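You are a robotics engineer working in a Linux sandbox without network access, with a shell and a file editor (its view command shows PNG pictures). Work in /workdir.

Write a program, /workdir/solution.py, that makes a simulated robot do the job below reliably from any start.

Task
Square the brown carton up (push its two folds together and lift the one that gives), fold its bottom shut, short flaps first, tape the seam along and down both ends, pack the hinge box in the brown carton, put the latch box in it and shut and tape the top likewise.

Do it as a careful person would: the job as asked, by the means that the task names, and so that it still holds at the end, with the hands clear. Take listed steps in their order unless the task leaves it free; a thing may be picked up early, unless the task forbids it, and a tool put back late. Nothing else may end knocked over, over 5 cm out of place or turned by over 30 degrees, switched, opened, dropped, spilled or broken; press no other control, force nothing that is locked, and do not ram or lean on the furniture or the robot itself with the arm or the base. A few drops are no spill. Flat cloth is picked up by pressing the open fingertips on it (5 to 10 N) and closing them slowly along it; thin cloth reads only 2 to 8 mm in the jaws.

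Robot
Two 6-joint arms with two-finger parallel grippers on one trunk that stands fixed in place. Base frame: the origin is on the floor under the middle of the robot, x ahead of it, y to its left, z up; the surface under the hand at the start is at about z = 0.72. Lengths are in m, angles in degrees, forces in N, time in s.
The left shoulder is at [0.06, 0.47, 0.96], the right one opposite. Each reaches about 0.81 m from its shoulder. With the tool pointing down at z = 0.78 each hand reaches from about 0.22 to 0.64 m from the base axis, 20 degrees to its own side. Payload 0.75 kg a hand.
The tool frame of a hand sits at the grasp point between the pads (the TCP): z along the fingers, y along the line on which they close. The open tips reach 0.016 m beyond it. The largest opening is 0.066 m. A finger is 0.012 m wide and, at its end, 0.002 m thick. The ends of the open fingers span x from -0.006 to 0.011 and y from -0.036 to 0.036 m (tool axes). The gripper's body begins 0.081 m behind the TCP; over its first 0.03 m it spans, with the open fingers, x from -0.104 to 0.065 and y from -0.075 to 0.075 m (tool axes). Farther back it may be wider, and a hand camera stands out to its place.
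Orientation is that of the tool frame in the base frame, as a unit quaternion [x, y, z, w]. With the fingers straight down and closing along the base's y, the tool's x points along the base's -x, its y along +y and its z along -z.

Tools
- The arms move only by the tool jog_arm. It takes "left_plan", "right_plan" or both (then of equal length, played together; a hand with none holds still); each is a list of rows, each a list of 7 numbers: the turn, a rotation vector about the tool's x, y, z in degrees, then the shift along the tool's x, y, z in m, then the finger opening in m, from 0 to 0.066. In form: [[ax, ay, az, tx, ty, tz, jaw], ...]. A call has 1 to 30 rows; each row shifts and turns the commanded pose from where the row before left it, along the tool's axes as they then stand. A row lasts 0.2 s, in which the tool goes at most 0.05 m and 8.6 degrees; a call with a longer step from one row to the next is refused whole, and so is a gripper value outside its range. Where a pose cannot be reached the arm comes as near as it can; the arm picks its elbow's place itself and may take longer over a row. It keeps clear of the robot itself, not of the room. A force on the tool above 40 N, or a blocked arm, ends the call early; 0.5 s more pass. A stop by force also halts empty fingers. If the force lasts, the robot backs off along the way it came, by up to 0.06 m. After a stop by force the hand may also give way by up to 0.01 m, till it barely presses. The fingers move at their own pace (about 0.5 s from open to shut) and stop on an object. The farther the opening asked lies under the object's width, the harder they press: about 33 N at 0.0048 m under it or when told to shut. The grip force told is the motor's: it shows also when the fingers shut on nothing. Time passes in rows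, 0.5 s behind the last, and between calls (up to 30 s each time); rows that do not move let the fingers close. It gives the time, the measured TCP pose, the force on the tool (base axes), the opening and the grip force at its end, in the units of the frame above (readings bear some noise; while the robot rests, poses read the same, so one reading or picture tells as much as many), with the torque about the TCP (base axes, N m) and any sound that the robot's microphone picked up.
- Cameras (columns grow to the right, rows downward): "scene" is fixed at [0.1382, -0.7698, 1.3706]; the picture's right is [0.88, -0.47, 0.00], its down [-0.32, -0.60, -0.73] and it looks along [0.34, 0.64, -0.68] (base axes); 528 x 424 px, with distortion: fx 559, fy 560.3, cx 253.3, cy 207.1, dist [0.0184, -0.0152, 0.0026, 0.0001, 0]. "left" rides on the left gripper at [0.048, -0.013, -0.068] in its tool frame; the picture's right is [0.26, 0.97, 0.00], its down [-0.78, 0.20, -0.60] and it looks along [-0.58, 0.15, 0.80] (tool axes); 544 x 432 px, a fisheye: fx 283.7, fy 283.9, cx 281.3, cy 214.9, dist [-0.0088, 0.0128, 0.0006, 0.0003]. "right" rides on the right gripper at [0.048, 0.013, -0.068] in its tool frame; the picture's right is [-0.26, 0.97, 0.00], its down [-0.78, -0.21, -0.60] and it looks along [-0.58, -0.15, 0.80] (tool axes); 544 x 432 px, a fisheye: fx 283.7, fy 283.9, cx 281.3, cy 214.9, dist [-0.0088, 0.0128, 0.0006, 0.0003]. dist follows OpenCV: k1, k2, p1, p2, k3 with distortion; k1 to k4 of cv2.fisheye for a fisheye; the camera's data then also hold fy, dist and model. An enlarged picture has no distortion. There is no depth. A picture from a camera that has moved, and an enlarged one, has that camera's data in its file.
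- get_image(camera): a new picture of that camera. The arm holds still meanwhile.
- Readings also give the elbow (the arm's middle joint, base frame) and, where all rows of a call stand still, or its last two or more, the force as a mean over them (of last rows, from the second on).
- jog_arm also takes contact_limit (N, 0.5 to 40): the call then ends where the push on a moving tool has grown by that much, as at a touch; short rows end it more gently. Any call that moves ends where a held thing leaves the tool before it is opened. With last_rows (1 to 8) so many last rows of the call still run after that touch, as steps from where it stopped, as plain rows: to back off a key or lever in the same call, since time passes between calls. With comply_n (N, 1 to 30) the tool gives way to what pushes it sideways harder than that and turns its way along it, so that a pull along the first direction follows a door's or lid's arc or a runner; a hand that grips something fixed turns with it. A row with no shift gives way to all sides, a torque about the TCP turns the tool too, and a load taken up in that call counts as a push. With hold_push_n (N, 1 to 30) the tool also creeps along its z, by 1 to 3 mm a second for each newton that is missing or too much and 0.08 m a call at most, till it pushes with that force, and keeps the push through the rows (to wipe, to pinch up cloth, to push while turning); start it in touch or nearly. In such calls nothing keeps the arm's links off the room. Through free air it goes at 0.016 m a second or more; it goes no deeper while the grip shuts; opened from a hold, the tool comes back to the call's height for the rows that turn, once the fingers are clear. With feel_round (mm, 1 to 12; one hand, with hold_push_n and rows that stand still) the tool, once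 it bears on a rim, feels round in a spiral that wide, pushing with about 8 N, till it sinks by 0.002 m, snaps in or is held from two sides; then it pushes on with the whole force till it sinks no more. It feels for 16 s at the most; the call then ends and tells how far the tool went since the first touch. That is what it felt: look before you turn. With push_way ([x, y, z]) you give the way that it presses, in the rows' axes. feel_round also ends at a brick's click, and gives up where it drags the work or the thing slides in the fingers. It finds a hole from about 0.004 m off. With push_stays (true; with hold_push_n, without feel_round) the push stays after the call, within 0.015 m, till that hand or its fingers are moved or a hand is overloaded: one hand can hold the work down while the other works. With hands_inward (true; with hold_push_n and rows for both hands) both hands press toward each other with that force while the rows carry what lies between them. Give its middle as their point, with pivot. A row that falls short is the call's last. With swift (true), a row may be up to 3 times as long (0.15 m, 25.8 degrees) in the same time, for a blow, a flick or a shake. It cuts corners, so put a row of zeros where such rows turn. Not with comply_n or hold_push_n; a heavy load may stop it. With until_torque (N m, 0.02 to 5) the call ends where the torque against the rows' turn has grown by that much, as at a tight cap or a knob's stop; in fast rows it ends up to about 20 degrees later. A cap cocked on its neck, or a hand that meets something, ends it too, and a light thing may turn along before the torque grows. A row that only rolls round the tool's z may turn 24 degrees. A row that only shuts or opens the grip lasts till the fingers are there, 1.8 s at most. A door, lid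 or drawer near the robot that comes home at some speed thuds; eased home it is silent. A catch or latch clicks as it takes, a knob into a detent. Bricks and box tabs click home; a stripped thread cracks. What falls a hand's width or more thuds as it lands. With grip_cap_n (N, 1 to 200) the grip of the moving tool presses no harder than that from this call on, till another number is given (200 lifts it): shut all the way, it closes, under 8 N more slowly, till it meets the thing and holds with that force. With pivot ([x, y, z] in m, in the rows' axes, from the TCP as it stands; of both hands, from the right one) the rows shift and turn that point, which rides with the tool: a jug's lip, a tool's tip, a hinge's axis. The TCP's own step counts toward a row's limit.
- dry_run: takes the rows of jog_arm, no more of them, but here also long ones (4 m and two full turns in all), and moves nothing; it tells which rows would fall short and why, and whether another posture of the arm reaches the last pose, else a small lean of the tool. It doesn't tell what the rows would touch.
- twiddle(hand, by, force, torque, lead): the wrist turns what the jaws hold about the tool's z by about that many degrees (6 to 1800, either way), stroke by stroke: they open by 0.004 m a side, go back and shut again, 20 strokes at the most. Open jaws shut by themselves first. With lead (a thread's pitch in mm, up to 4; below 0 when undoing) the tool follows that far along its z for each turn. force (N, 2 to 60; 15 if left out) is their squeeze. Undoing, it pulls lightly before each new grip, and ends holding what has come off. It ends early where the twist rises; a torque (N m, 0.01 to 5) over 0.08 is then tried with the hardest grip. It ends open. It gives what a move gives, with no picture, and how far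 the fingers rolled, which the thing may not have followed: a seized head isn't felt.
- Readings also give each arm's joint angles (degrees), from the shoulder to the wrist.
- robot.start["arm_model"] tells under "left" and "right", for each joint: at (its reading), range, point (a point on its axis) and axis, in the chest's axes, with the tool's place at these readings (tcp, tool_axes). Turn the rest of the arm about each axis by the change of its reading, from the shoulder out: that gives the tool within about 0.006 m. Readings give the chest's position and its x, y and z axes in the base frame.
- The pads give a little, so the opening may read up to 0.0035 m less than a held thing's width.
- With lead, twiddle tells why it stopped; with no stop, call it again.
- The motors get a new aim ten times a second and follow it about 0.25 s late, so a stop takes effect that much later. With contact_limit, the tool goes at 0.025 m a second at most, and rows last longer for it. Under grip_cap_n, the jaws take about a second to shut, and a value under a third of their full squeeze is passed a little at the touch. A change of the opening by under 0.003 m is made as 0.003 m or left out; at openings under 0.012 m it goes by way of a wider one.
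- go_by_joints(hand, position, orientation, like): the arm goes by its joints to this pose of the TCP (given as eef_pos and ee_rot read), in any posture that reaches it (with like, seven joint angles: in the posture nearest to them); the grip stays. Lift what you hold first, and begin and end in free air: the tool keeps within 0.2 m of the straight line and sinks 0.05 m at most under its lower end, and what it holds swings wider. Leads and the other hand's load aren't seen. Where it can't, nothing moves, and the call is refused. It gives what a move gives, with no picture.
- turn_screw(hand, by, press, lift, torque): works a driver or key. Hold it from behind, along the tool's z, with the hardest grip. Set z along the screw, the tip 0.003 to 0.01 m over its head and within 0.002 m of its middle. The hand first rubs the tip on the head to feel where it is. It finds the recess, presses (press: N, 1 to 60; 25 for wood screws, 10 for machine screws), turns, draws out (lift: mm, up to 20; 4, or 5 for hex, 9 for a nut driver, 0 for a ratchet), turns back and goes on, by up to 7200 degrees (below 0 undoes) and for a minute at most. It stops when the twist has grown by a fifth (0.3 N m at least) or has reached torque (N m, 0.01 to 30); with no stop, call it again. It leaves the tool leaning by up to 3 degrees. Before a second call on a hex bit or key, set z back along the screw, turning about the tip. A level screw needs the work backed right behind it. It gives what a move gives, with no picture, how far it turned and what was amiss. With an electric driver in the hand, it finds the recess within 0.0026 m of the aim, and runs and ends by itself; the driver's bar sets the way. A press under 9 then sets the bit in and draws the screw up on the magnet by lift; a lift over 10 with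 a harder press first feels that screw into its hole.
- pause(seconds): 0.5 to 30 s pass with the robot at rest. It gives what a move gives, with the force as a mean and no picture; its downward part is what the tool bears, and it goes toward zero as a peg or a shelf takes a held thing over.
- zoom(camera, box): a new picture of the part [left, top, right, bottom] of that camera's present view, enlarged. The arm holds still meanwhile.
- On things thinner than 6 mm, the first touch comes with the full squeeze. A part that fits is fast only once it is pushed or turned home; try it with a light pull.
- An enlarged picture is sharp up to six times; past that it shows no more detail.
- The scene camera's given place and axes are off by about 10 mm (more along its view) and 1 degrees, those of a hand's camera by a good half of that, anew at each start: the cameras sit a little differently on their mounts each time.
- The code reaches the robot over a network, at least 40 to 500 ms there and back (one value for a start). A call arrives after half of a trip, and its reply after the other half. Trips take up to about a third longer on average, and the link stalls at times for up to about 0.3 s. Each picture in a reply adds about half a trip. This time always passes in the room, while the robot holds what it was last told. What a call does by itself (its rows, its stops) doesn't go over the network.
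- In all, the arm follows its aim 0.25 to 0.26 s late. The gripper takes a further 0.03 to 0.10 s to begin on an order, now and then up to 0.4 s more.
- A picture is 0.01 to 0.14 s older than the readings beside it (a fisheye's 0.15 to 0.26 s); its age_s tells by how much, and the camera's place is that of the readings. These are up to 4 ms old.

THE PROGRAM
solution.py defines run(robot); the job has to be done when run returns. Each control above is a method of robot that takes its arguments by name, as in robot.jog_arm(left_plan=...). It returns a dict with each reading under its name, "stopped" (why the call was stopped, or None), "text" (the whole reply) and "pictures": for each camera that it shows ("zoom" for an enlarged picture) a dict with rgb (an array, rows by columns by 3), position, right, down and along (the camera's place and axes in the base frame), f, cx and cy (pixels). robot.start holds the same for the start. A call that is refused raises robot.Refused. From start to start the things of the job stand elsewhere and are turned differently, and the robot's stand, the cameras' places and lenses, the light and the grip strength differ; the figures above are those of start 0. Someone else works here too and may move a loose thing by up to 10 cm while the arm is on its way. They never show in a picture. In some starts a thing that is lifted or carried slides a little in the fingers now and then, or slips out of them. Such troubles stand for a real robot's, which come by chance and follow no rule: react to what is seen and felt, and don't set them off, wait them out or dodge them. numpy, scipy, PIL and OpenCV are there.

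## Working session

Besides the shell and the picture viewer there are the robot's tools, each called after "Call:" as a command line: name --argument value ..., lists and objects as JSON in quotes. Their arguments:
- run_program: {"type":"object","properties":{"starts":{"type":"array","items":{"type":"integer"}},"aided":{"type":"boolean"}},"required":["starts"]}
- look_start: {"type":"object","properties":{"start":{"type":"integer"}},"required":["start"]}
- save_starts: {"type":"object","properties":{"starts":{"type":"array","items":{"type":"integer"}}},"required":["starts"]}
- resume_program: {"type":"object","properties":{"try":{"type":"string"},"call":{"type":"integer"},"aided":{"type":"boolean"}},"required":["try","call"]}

Start 0 reads:
clock: 0.0
left_eef_pos: [0.3438, 0.0836, 1.0001]
left_ee_rot: [0.0, 1.0, 0.004, -0.003]
left_wrist_force: [1.0, -1.2, 0.4]
left_ft_torque: [0.03, 0.03, 0.0]
left_finger_gap: 0.066
left_grasp_force: 0.0
left_joint angles: [53.7, 25.2, 0.0, 65.9, 0.0, 89.5, 53.6]
left_elbow: [0.1681, 0.324, 1.206]
right_eef_pos: [0.3219, -0.1461, 1.0328]
right_ee_rot: [-0.001, 1.0, -0.004, -0.004]
right_wrist_force: [0.8, -0.5, 0.2]
right_ft_torque: [0.03, 0.03, 0.01]
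right_finger_gap: 0.066
right_grasp_force: 0.0
right_joint angles: [51.0, 11.6, 0.0, 80.2, 0.0, 88.8, 50.9]
right_elbow: [0.1351, -0.378, 1.242]
chest position: [-0.0001, -0.0002, 0.9599]
chest axes: [[1.0, 0.0, 0.0], [0.0, 1.0, 0.0], [0.0, 0.0, 1.0]]
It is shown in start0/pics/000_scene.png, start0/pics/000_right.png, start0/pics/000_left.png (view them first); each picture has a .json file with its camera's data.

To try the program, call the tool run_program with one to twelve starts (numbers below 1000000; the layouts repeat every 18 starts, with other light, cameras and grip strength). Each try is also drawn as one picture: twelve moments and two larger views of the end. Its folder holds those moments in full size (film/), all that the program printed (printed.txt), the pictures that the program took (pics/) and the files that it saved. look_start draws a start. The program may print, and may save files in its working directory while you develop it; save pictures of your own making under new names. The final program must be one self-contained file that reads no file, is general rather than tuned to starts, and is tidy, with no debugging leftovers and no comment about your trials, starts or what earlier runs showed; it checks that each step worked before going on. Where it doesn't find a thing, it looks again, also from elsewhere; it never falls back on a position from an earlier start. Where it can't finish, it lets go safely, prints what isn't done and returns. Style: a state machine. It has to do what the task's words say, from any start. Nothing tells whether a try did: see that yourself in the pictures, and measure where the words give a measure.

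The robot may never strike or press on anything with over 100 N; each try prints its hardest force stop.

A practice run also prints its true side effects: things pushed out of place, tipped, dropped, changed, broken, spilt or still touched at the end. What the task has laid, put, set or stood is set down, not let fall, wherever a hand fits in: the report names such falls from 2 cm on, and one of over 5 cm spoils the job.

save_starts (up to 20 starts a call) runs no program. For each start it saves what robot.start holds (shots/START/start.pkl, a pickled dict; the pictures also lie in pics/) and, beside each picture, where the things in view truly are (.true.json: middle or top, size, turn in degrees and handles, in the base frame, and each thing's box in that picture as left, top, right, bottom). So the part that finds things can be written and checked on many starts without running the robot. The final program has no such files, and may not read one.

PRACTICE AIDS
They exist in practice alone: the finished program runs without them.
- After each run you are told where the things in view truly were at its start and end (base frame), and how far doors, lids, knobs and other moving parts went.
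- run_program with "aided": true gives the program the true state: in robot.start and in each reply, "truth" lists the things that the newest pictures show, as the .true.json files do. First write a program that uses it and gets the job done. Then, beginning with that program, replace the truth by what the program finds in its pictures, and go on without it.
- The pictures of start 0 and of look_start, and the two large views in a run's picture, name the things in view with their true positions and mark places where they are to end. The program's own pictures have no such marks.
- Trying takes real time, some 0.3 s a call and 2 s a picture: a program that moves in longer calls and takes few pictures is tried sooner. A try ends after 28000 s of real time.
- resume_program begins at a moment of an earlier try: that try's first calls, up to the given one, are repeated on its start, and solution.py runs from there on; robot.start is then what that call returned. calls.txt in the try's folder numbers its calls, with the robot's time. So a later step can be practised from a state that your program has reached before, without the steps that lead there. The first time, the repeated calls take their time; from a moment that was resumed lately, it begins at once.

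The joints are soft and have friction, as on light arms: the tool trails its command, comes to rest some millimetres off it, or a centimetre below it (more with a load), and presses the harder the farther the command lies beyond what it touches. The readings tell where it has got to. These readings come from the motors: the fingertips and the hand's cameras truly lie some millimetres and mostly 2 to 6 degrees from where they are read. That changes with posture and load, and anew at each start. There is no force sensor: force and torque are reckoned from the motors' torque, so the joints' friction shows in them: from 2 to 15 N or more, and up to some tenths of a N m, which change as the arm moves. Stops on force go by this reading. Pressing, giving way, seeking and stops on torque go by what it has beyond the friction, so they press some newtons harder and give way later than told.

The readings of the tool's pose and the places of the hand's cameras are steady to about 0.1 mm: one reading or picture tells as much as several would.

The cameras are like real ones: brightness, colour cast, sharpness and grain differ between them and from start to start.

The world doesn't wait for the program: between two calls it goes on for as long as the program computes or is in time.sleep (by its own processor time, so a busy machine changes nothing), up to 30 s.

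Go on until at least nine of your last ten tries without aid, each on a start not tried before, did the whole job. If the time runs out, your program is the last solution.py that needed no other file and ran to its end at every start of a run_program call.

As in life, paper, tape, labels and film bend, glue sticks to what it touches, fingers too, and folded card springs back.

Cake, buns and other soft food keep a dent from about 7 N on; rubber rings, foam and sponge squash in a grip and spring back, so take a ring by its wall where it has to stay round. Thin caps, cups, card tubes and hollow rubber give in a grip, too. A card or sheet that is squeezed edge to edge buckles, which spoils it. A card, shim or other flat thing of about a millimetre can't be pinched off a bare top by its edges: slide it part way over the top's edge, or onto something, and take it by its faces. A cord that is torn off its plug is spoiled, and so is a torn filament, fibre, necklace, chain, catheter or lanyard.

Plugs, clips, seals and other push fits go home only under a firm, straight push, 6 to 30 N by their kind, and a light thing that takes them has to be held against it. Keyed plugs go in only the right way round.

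```bash
cd /workdir; ls -laR . | head -50; cat start0/pics/*.json; nproc; free -g; python3 -c "import cv2, scipy, numpy; print(cv2.__version__, scipy.__version__, numpy.__version__)"
```

```text
.:
total 16
drwxr-xr-x  4 agent agent 4096 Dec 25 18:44 .
drwxr-xr-x 22 root  root  4096 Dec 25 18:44 ..
drwxr-xr-x  2 agent agent 4096 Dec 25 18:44 pics
drwxr-xr-x  3 agent agent 4096 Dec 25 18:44 start0

./pics:
total 8
drwxr-xr-x 2 agent agent 4096 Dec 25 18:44 .
drwxr-xr-x 4 agent agent 4096 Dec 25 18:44 ..

./start0:
total 12
drwxr-xr-x 3 agent agent 4096 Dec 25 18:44 .
drwxr-xr-x 4 agent agent 4096 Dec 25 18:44 ..
drwxr-xr-x 2 agent agent 4096 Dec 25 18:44 pics

./start0/pics:
total 956
drwxr-xr-x 2 agent agent   4096 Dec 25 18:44 .
drwxr-xr-x 3 agent agent   4096 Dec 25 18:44 ..
-rw-r--r-- 1 agent agent    273 Jan  1  1970 000_left.json
-rw-r--r-- 1 agent agent 315397 Jan  1  1970 000_left.png
-rw-r--r-- 1 agent agent    276 Jan  1  1970 000_right.json
-rw-r--r-- 1 agent agent 297911 Jan  1  1970 000_right.png
-rw-r--r-- 1 agent agent    277 Jan  1  1970 000_scene.json
-rw-r--r-- 1 agent agent 338053 Jan  1  1970 000_scene.png
{"position": [0.2958, 0.0699, 1.0685], "right": [-0.2546, 0.967, 0.0122], "down": [0.7799, 0.1978, 0.5939], "along": [0.5718, 0.1607, -0.8045], "f": 283.7, "cx": 281.3, "cy": 214.9, "fy": 283.9, "dist": [-0.0088, 0.0128, 0.0006, 0.0003], "model": "fisheye", "age_s": 0.206}{"position": [0.2757, -0.1339, 1.0994], "right": [0.2552, 0.9669, -0.008], "down": [0.7796, -0.2008, 0.5933], "along": [0.5721, -0.1577, -0.8049], "f": 283.7, "cx": 281.3, "cy": 214.9, "fy": 283.9, "dist": [-0.0088, 0.0128, 0.0006, 0.0003], "model": "fisheye", "age_s": 0.194}{"position": [0.1382, -0.7698, 1.3706], "right": [0.8821, -0.4711, 0.0], "down": [-0.3222, -0.6032, -0.7296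], "along": [0.3438, 0.6436, -0.6838], "f": 559.0, "cx": 253.3, "cy": 207.1, "fy": 560.3, "dist": [0.0184, -0.0152, 0.0026, 0.0001, 0], "model": "radial", "age_s": 0.105}2
               total        used        free      shared  buff/cache   available
Mem:               3           0           3           0           0           3
Swap:              0           0           0
4.12.0 1.16.1 2.3.5
```

View /workdir/start0/pics/000_scene.png

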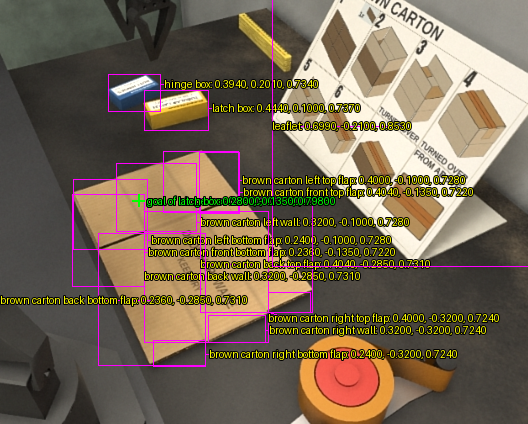

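View /workdir/start0/pics/000_right.png

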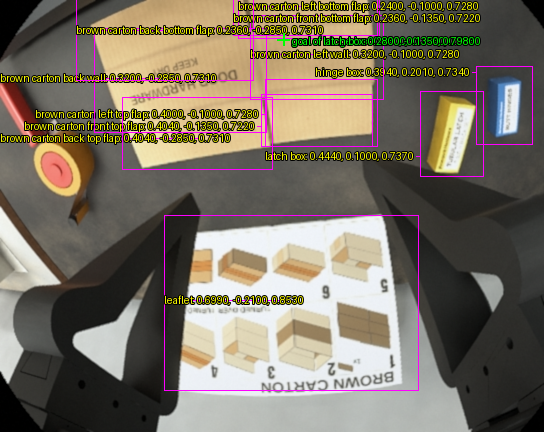

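View /workdir/start0/pics/000_left.png

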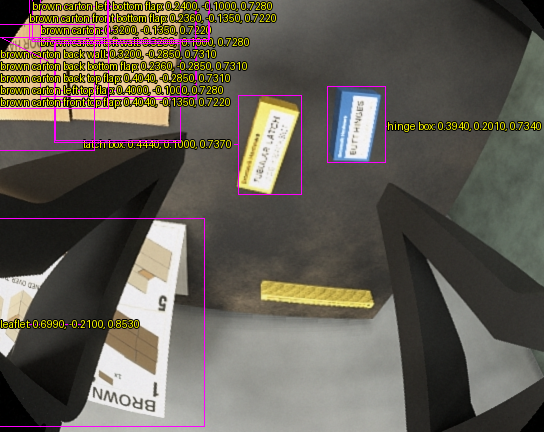

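Call:
save_starts --starts '[0,1,2,3,4,5,6,7,8,9,10,11,12,13,14,15,16,17]'

```text
shots/0: start.pkl, pics/000_scene.true.json, pics/000_right.true.json, pics/000_left.true.json
shots/1: start.pkl, pics/000_scene.true.json, pics/000_right.true.json, pics/000_left.true.json
shots/2: start.pkl, pics/000_scene.true.json, pics/000_right.true.json, pics/000_left.true.json
shots/3: start.pkl, pics/000_scene.true.json, pics/000_right.true.json, pics/000_left.true.json
shots/4: start.pkl, pics/000_scene.true.json, pics/000_right.true.json, pics/000_left.true.json
shots/5: start.pkl, pics/000_scene.true.json, pics/000_right.true.json, pics/000_left.true.json
shots/6: start.pkl, pics/000_scene.true.json, pics/000_right.true.json, pics/000_left.true.json
shots/7: start.pkl, pics/000_scene.true.json, pics/000_right.true.json, pics/000_left.true.json
shots/8: start.pkl, pics/000_scene.true.json, pics/000_right.true.json, pics/000_left.true.json
shots/9: start.pkl, pics/000_scene.true.json, pics/000_right.true.json, pics/000_left.true.json
shots/10: start.pkl, pics/000_scene.true.json, pics/000_right.true.json, pics/000_left.true.json
shots/11: start.pkl, pics/000_scene.true.json, pics/000_right.true.json, pics/000_left.true.json
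shots/12: start.pkl, pics/000_scene.true.json, pics/000_right.true.json, pics/000_left.true.json
shots/13: start.pkl, pics/000_scene.true.json, pics/000_right.true.json, pics/000_left.true.json
shots/14: start.pkl, pics/000_scene.true.json, pics/000_right.true.json, pics/000_left.true.json
shots/15: start.pkl, pics/000_scene.true.json, pics/000_right.true.json, pics/000_left.true.json
shots/16: start.pkl, pics/000_scene.true.json, pics/000_right.true.json, pics/000_left.true.json
shots/17: start.pkl, pics/000_scene.true.json, pics/000_right.true.json, pics/000_left.true.json
```

Call:
look_start --start 1

```text
clock: 0.0
left_eef_pos: [0.3461, 0.0742, 1.0137]
left_ee_rot: [0.001, 1.0, 0.007, -0.004]
left_wrist_force: [0.0, -0.7, -0.7]
left_ft_torque: [-0.03, 0.0, -0.03]
left_finger_gap: 0.066
left_grasp_force: 0.1
left_joint angles: [54.1, 27.7, 0.0, 59.3, 0.0, 93.9, 54.0]
left_elbow: [0.173, 0.3141, 1.1981]
right_eef_pos: [0.4095, -0.1819, 0.9683]
right_ee_rot: [0.0, 1.0, -0.004, -0.004]
right_wrist_force: [0.3, 0.6, -0.9]
right_ft_torque: [0.01, -0.03, -0.01]
right_finger_gap: 0.066
right_grasp_force: 0.0
right_joint angles: [39.5, 20.3, 0.0, 79.8, -0.1, 80.6, 39.5]
right_elbow: [0.1832, -0.368, 1.2209]
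chest position: [0.0001, 0.0, 0.9601]
chest axes: [[1.0, 0.0, 0.0], [0.0, 1.0, 0.0], [0.0, 0.0, 1.0]]
pictures: runs/002_start1/pics/000_scene.png, runs/002_start1/pics/000_right.png, runs/002_start1/pics/000_left.png
```

```bash
cd /workdir; ls -R shots/0; python3 -c "
import json
for c in ['scene','left','right']:
    print(json.dumps(json.load(open(f'shots/0/pics/000_{c}.true.json')),indent=0)[:6000] if c=='scene' else '')
"; python3 -c "
import pickle
d=pickle.load(open('/workdir/shots/0/start.pkl','rb'))
for k,v in d.items():
    if k=='pictures':
        for c,p in v.items(): print(c,{a:(b if a!='rgb' else b.shape) for a,b in p.items()})
    else: print(k,v)
"
```

```text
shots/0:
pics
start.pkl

shots/0/pics:
000_left.json
000_left.png
000_left.true.json
000_right.json
000_right.png
000_right.true.json
000_scene.json
000_scene.png
000_scene.true.json
{
"time_s": 0.0,
"things": [
{
"name": "brown carton",
"centre": [
0.32,
-0.135,
0.722
],
"size": [
0.22,
0.091,
0.004
],
"yaw": -90.0,
"tilt": 0,
"foot_top_z": [
0.72,
0.723
]
},
{
"name": "hinge box",
"centre": [
0.394,
0.201,
0.734
],
"size": [
0.09,
0.048,
0.028
],
"yaw": -170.0,
"tilt": 0,
"foot_top_z": [
0.72,
0.748
],
"box": [
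108,
74,
160,
111
]
},
{
"name": "brown carton inside",
"top": [
0.28,
-0.135,
0.798
],
"size": [
0.208,
0.138
],
"yaw": -90.0
},
{
"name": "latch box",
"centre": [
0.444,
0.1,
0.737
],
"size": [
0.115,
0.045,
0.034
],
"yaw": 175.0,
"tilt": 0,
"foot_top_z": [
0.72,
0.754
],
"box": [
144,
90,
208,
130
]
},
{
"name": "brown carton left wall",
"centre": [
0.32,
-0.1,
0.728
],
"moves": "turns",
"axis": [
-1.0,
0.0,
0.0
],
"pivot": [
0.32,
-0.175,
0.729
],
"now": 2.0,
"shut_open": [
90.0,
0.0
],
"box": [
116,
163,
196,
231
]
},
{
"name": "brown carton left top flap",
"centre": [
0.4,
-0.1,
0.728
],
"handles": [
[
0.43,
-0.1,
0.728
]
],
"moves": "turns",
"axis": [
0.0,
1.0,
-0.03
],
"pivot": [
0.362,
-0.1,
0.728
],
"now": 0.0,
"shut_open": [
90.0,
0.0
],
"box": [
163,
151,
238,
212
]
},
{
"name": "brown carton left bottom flap",
"centre": [
0.24,
-0.1,
0.728
],
"handles": [
[
0.21,
-0.124,
0.729
]
],
"moves": "turns",
"axis": [
0.0,
-1.0,
0.03
],
"pivot": [
0.278,
-0.1,
0.728
],
"now": 0.0,
"shut_open": [
90.0,
0.0
],
"box": [
73,
179,
147,
249
]
},
{
"name": "brown carton front top flap",
"centre": [
0.404,
-0.135,
0.722
],
"handles": [
[
0.434,
-0.135,
0.722
]
],
"moves": "turns",
"axis": [
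0.0,
-1.0,
0.0
],
"pivot": [
0.366,
-0.135,
0.722
],
"now": 0.0,
"shut_open": [
90.0,
0.0
],
"box": [
199,
152,
239,
213
]
},
{
"name": "brown carton front bottom flap",
"centre": [
0.236,
-0.135,
0.722
],
"handles": [
[
0.206,
-0.099,
0.722
]
],
"moves": "turns",
"axis": [
0.0,
1.0,
0.0
],
"pivot": [
0.274,
-0.135,
0.722
],
"now": 0.0,
"shut_open": [
90.0,
0.0
],
"box": [
72,
194,
144,
286
]
},
{
"name": "brown carton back wall",
"centre": [
0.32,
-0.285,
0.731
],
"moves": "turns",
"axis": [
-1.0,
0.0,
0.0
],
"pivot": [
0.32,
-0.395,
0.729
],
"now": 178.0,
"shut_open": [
90.0,
0.0
],
"box": [
144,
211,
268,
342
]
},
{
"name": "brown carton back top flap",
"centre": [
0.404,
-0.285,
0.731
],
"handles": [
[
0.434,
-0.285,
0.731
]
],
"moves": "turns",
"axis": [
0.0,
1.0,
0.0
],
"pivot": [
0.366,
-0.285,
0.731
],
"now": 0.0,
"shut_open": [
90.0,
0.0
],
"box": [
200,
198,
312,
312
]
},
{
"name": "brown carton back bottom flap",
"centre": [
0.236,
-0.285,
0.731
],
"handles": [
[
0.206,
-0.321,
0.731
]
],
"moves": "turns",
"axis": [
0.0,
-1.0,
0.0
],
"pivot": [
0.274,
-0.285,
0.731
],
"now": 0.0,
"shut_open": [
90.0,
0.0
],
"box": [
98,
233,
205,
365
]
},
{
"name": "brown carton right wall",
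"centre": [
0.32,
-0.32,
0.724
],
"moves": "turns",
"axis": [
-1.0,
0.0,
0.0
],
"pivot": [
0.32,
-0.245,
0.723
],
"now": 2.0,
"shut_open": [
90.0,
0.0
],
"box": [
208,
315,
265,
342
]
},
{
"name": "brown carton right top flap",
"centre": [
0.4,
-0.32,
0.724
],
"handles": [
[
0.43,
-0.32,
0.724
]
],
"moves": "turns",
"axis": [
0.0,
-1.0,
0.03
],
"pivot": [
0.362,
-0.32,
0.724
],
"now": -0.0,
"shut_open": [
90.0,
0.0
],
"box": [
268,
292,
310,
312
]
},
{
"name": "brown carton right bottom flap",
"centre": [
0.24,
-0.32,
0.724
],
"handles": [
[
0.21,
-0.296,
0.724
]
],
"moves": "turns",
"axis": [
0.0,
1.0,
-0.03
],
"pivot": [
0.278,
-0.32,
0.724
],
"now": -0.0,
"shut_open": [
90.0,
0.0
],
"box": [
153,
340,
205,
366
]
},
{
"name": "leaflet",
"centre": [
0.699,
-0.21,
0.853
],
"size": [
0.42,
0.193,
0.265
],
"yaw": -90.0,
"tilt": 0,
"foot_top_z": [
0.72,
0.985
],
"box": [
272,
-15,
530,
266
]
}
]
}


stopped None
text clock: 0.0
left_eef_pos: [0.3438, 0.0836, 1.0001]
left_ee_rot: [0.0, 1.0, 0.004, -0.003]
left_wrist_force: [1.0, -1.2, 0.4]
left_ft_torque: [0.03, 0.03, 0.0]
left_finger_gap: 0.066
left_grasp_force: 0.0
left_joint angles: [53.7, 25.2, 0.0, 65.9, 0.0, 89.5, 53.6]
left_elbow: [0.1681, 0.324, 1.206]
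right_eef_pos: [0.3219, -0.1461, 1.0328]
right_ee_rot: [-0.001, 1.0, -0.004, -0.004]
right_wrist_force: [0.8, -0.5, 0.2]
right_ft_torque: [0.03, 0.03, 0.01]
right_finger_gap: 0.066
right_grasp_force: 0.0
right_joint angles: [51.0, 11.6, 0.0, 80.2, 0.0, 88.8, 50.9]
right_elbow: [0.1351, -0.378, 1.242]
chest position: [-0.0001, -0.0002, 0.9599]
chest axes: [[1.0, 0.0, 0.0], [0.0, 1.0, 0.0], [0.0, 0.0, 1.0]]
clock 0.0
left_eef_pos [0.3438, 0.0836, 1.0001]
left_ee_rot [0.0, 1.0, 0.004, -0.003]
left_wrist_force [1.0, -1.2, 0.4]
left_ft_torque [0.03, 0.03, 0.0]
left_finger_gap 0.066
left_grasp_force 0.0
left_joint angles [53.7, 25.2, 0.0, 65.9, 0.0, 89.5, 53.6]
left_elbow [0.1681, 0.324, 1.206]
right_eef_pos [0.3219, -0.1461, 1.0328]
right_ee_rot [-0.001, 1.0, -0.004, -0.004]
right_wrist_force [0.8, -0.5, 0.2]
right_ft_torque [0.03, 0.03, 0.01]
right_finger_gap 0.066
right_grasp_force 0.0
right_joint angles [51.0, 11.6, 0.0, 80.2, 0.0, 88.8, 50.9]
right_elbow [0.1351, -0.378, 1.242]
chest position [-0.0001, -0.0002, 0.9599]
chest axes [[1.0, 0.0, 0.0], [0.0, 1.0, 0.0], [0.0, 0.0, 1.0]]
scene {'position': array([ 0.1382, -0.7698,  1.3706]), 'right': array([ 0.8821, -0.4711,  0.    ]), 'down': array([-0.3222, -0.6032, -0.7296]), 'along': array([ 0.3438,  0.6436, -0.6838]), 'f': 559.0, 'cx': 253.3, 'cy': 207.1, 'fy': 560.3, 'dist': array([ 0.0184, -0.0152,  0.0026,  0.0001,  0.    ]), 'model': 'radial', 'age_s': 0.105, 'rgb': (424, 528, 3)}
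right {'position': array([ 0.2757, -0.1339,  1.0994]), 'right': array([ 0.2552,  0.9669, -0.008 ]), 'down': array([ 0.7796, -0.2008,  0.5933]), 'along': array([ 0.5721, -0.1577, -0.8049]), 'f': 283.7, 'cx': 281.3, 'cy': 214.9, 'fy': 283.9, 'dist': array([-0.0088,  0.0128,  0.0006,  0.0003]), 'model': 'fisheye', 'age_s': 0.194, 'rgb': (432, 544, 3)}
left {'position': array([0.2958, 0.0699, 1.0685]), 'right': array([-0.2546,  0.967 ,  0.0122]), 'down': array([0.7799, 0.1978, 0.5939]), 'along': array([ 0.5718,  0.1607, -0.8045]), 'f': 283.7, 'cx': 281.3, 'cy': 214.9, 'fy': 283.9, 'dist': array([-0.0088,  0.0128,  0.0006,  0.0003]), 'model': 'fisheye', 'age_s': 0.206, 'rgb': (432, 544, 3)}
arm_model {'left': {'at': [53.69, 25.23, 0.0, 65.92, 0.01, 89.53, 53.61], 'range': [[-175.0, 175.0], [-104.0, 70.0], [0.0, 0.0], [2.0, 178.0], [-175.0, 175.0], [-105.0, 126.0], [-175.0, 175.0]], 'point': [[0.06, 0.47, -0.0481], [0.06, 0.47, 0.0], [0.06, 0.47, 0.0], [0.1676, 0.3235, 0.246], [0.286, 0.1624, 0.242], [0.3452, 0.0818, 0.2399], [0.3445, 0.0828, 0.1352]], 'axis': [[0.0, 0.0, -1.0], [0.8059, 0.5921, 0.0], [0.0, 0.0, 0.0], [0.8059, 0.5921, 0.0], [-0.592, 0.8057, 0.0201], [0.8059, 0.5921, -0.0003], [0.0073, -0.0095, 0.9999]], 'slides': [False, False, False, False, False, False, False], 'tcp': [0.3438, 0.0837, 0.0402], 'tool_axes': [[-1.0, 0.0005, 0.0065], [0.0006, 1.0, 0.0095], [-0.0065, 0.0095, -0.9999]]}, 'right': {'at': [51.0, 11.57, 0.0, 80.25, 0.03, 88.78, 50.88], 'range': [[-175.0, 175.0], [-104.0, 70.0], [0.0, 0.0], [2.0, 178.0], [-175.0, 175.0], [-105.0, 126.0], [-175.0, 175.0]], 'point': [[0.06, -0.47, -0.048], [0.06, -0.47, 0.0], [0.06, -0.47, 0.0], [0.1346, -0.3779, 0.282], [0.2604, -0.2225, 0.2756], [0.3233, -0.1449, 0.2724], [0.3226, -0.1457, 0.1677]], 'axis': [[0.0, 0.0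, 1.0], [-0.7771, 0.6293, 0.0], [0.0, 0.0, 0.0], [-0.7771, 0.6293, 0.0], [0.629, 0.7768, -0.0318], [-0.7771, 0.6293, 0.0005], [-0.0069, -0.0078, -0.9999]], 'slides': [False, False, False, False, False, False, False], 'tcp': [0.322, -0.1464, 0.0727], 'tool_axes': [[-1.0, -0.0013, 0.0061], [-0.0014, 1.0, -0.0078], [-0.0061, -0.0078, -1.0]]}}
```

```bash
cd /workdir; python3 -c "
import cv2,numpy as np
for g in range(2):
    ims=[cv2.imread(f'shots/{i}/pics/000_scene.png') for i in range(g*9,g*9+9)]
    print([i.shape for i in ims])
    ims=[cv2.resize(i,(528,424)) for i in ims]
    cv2.imwrite(f'pics/scenes{g}.png',np.vstack([np.hstack(ims[r*3:r*3+3]) for r in range(3)]))
"
```

```text
[(424, 528, 3), (424, 528, 3), (424, 528, 3), (424, 528, 3), (424, 528, 3), (424, 528, 3), (424, 528, 3), (424, 528, 3), (424, 528, 3)]
[(424, 528, 3), (424, 528, 3), (424, 528, 3), (424, 528, 3), (424, 528, 3), (424, 528, 3), (424, 528, 3), (424, 528, 3), (424, 528, 3)]
```

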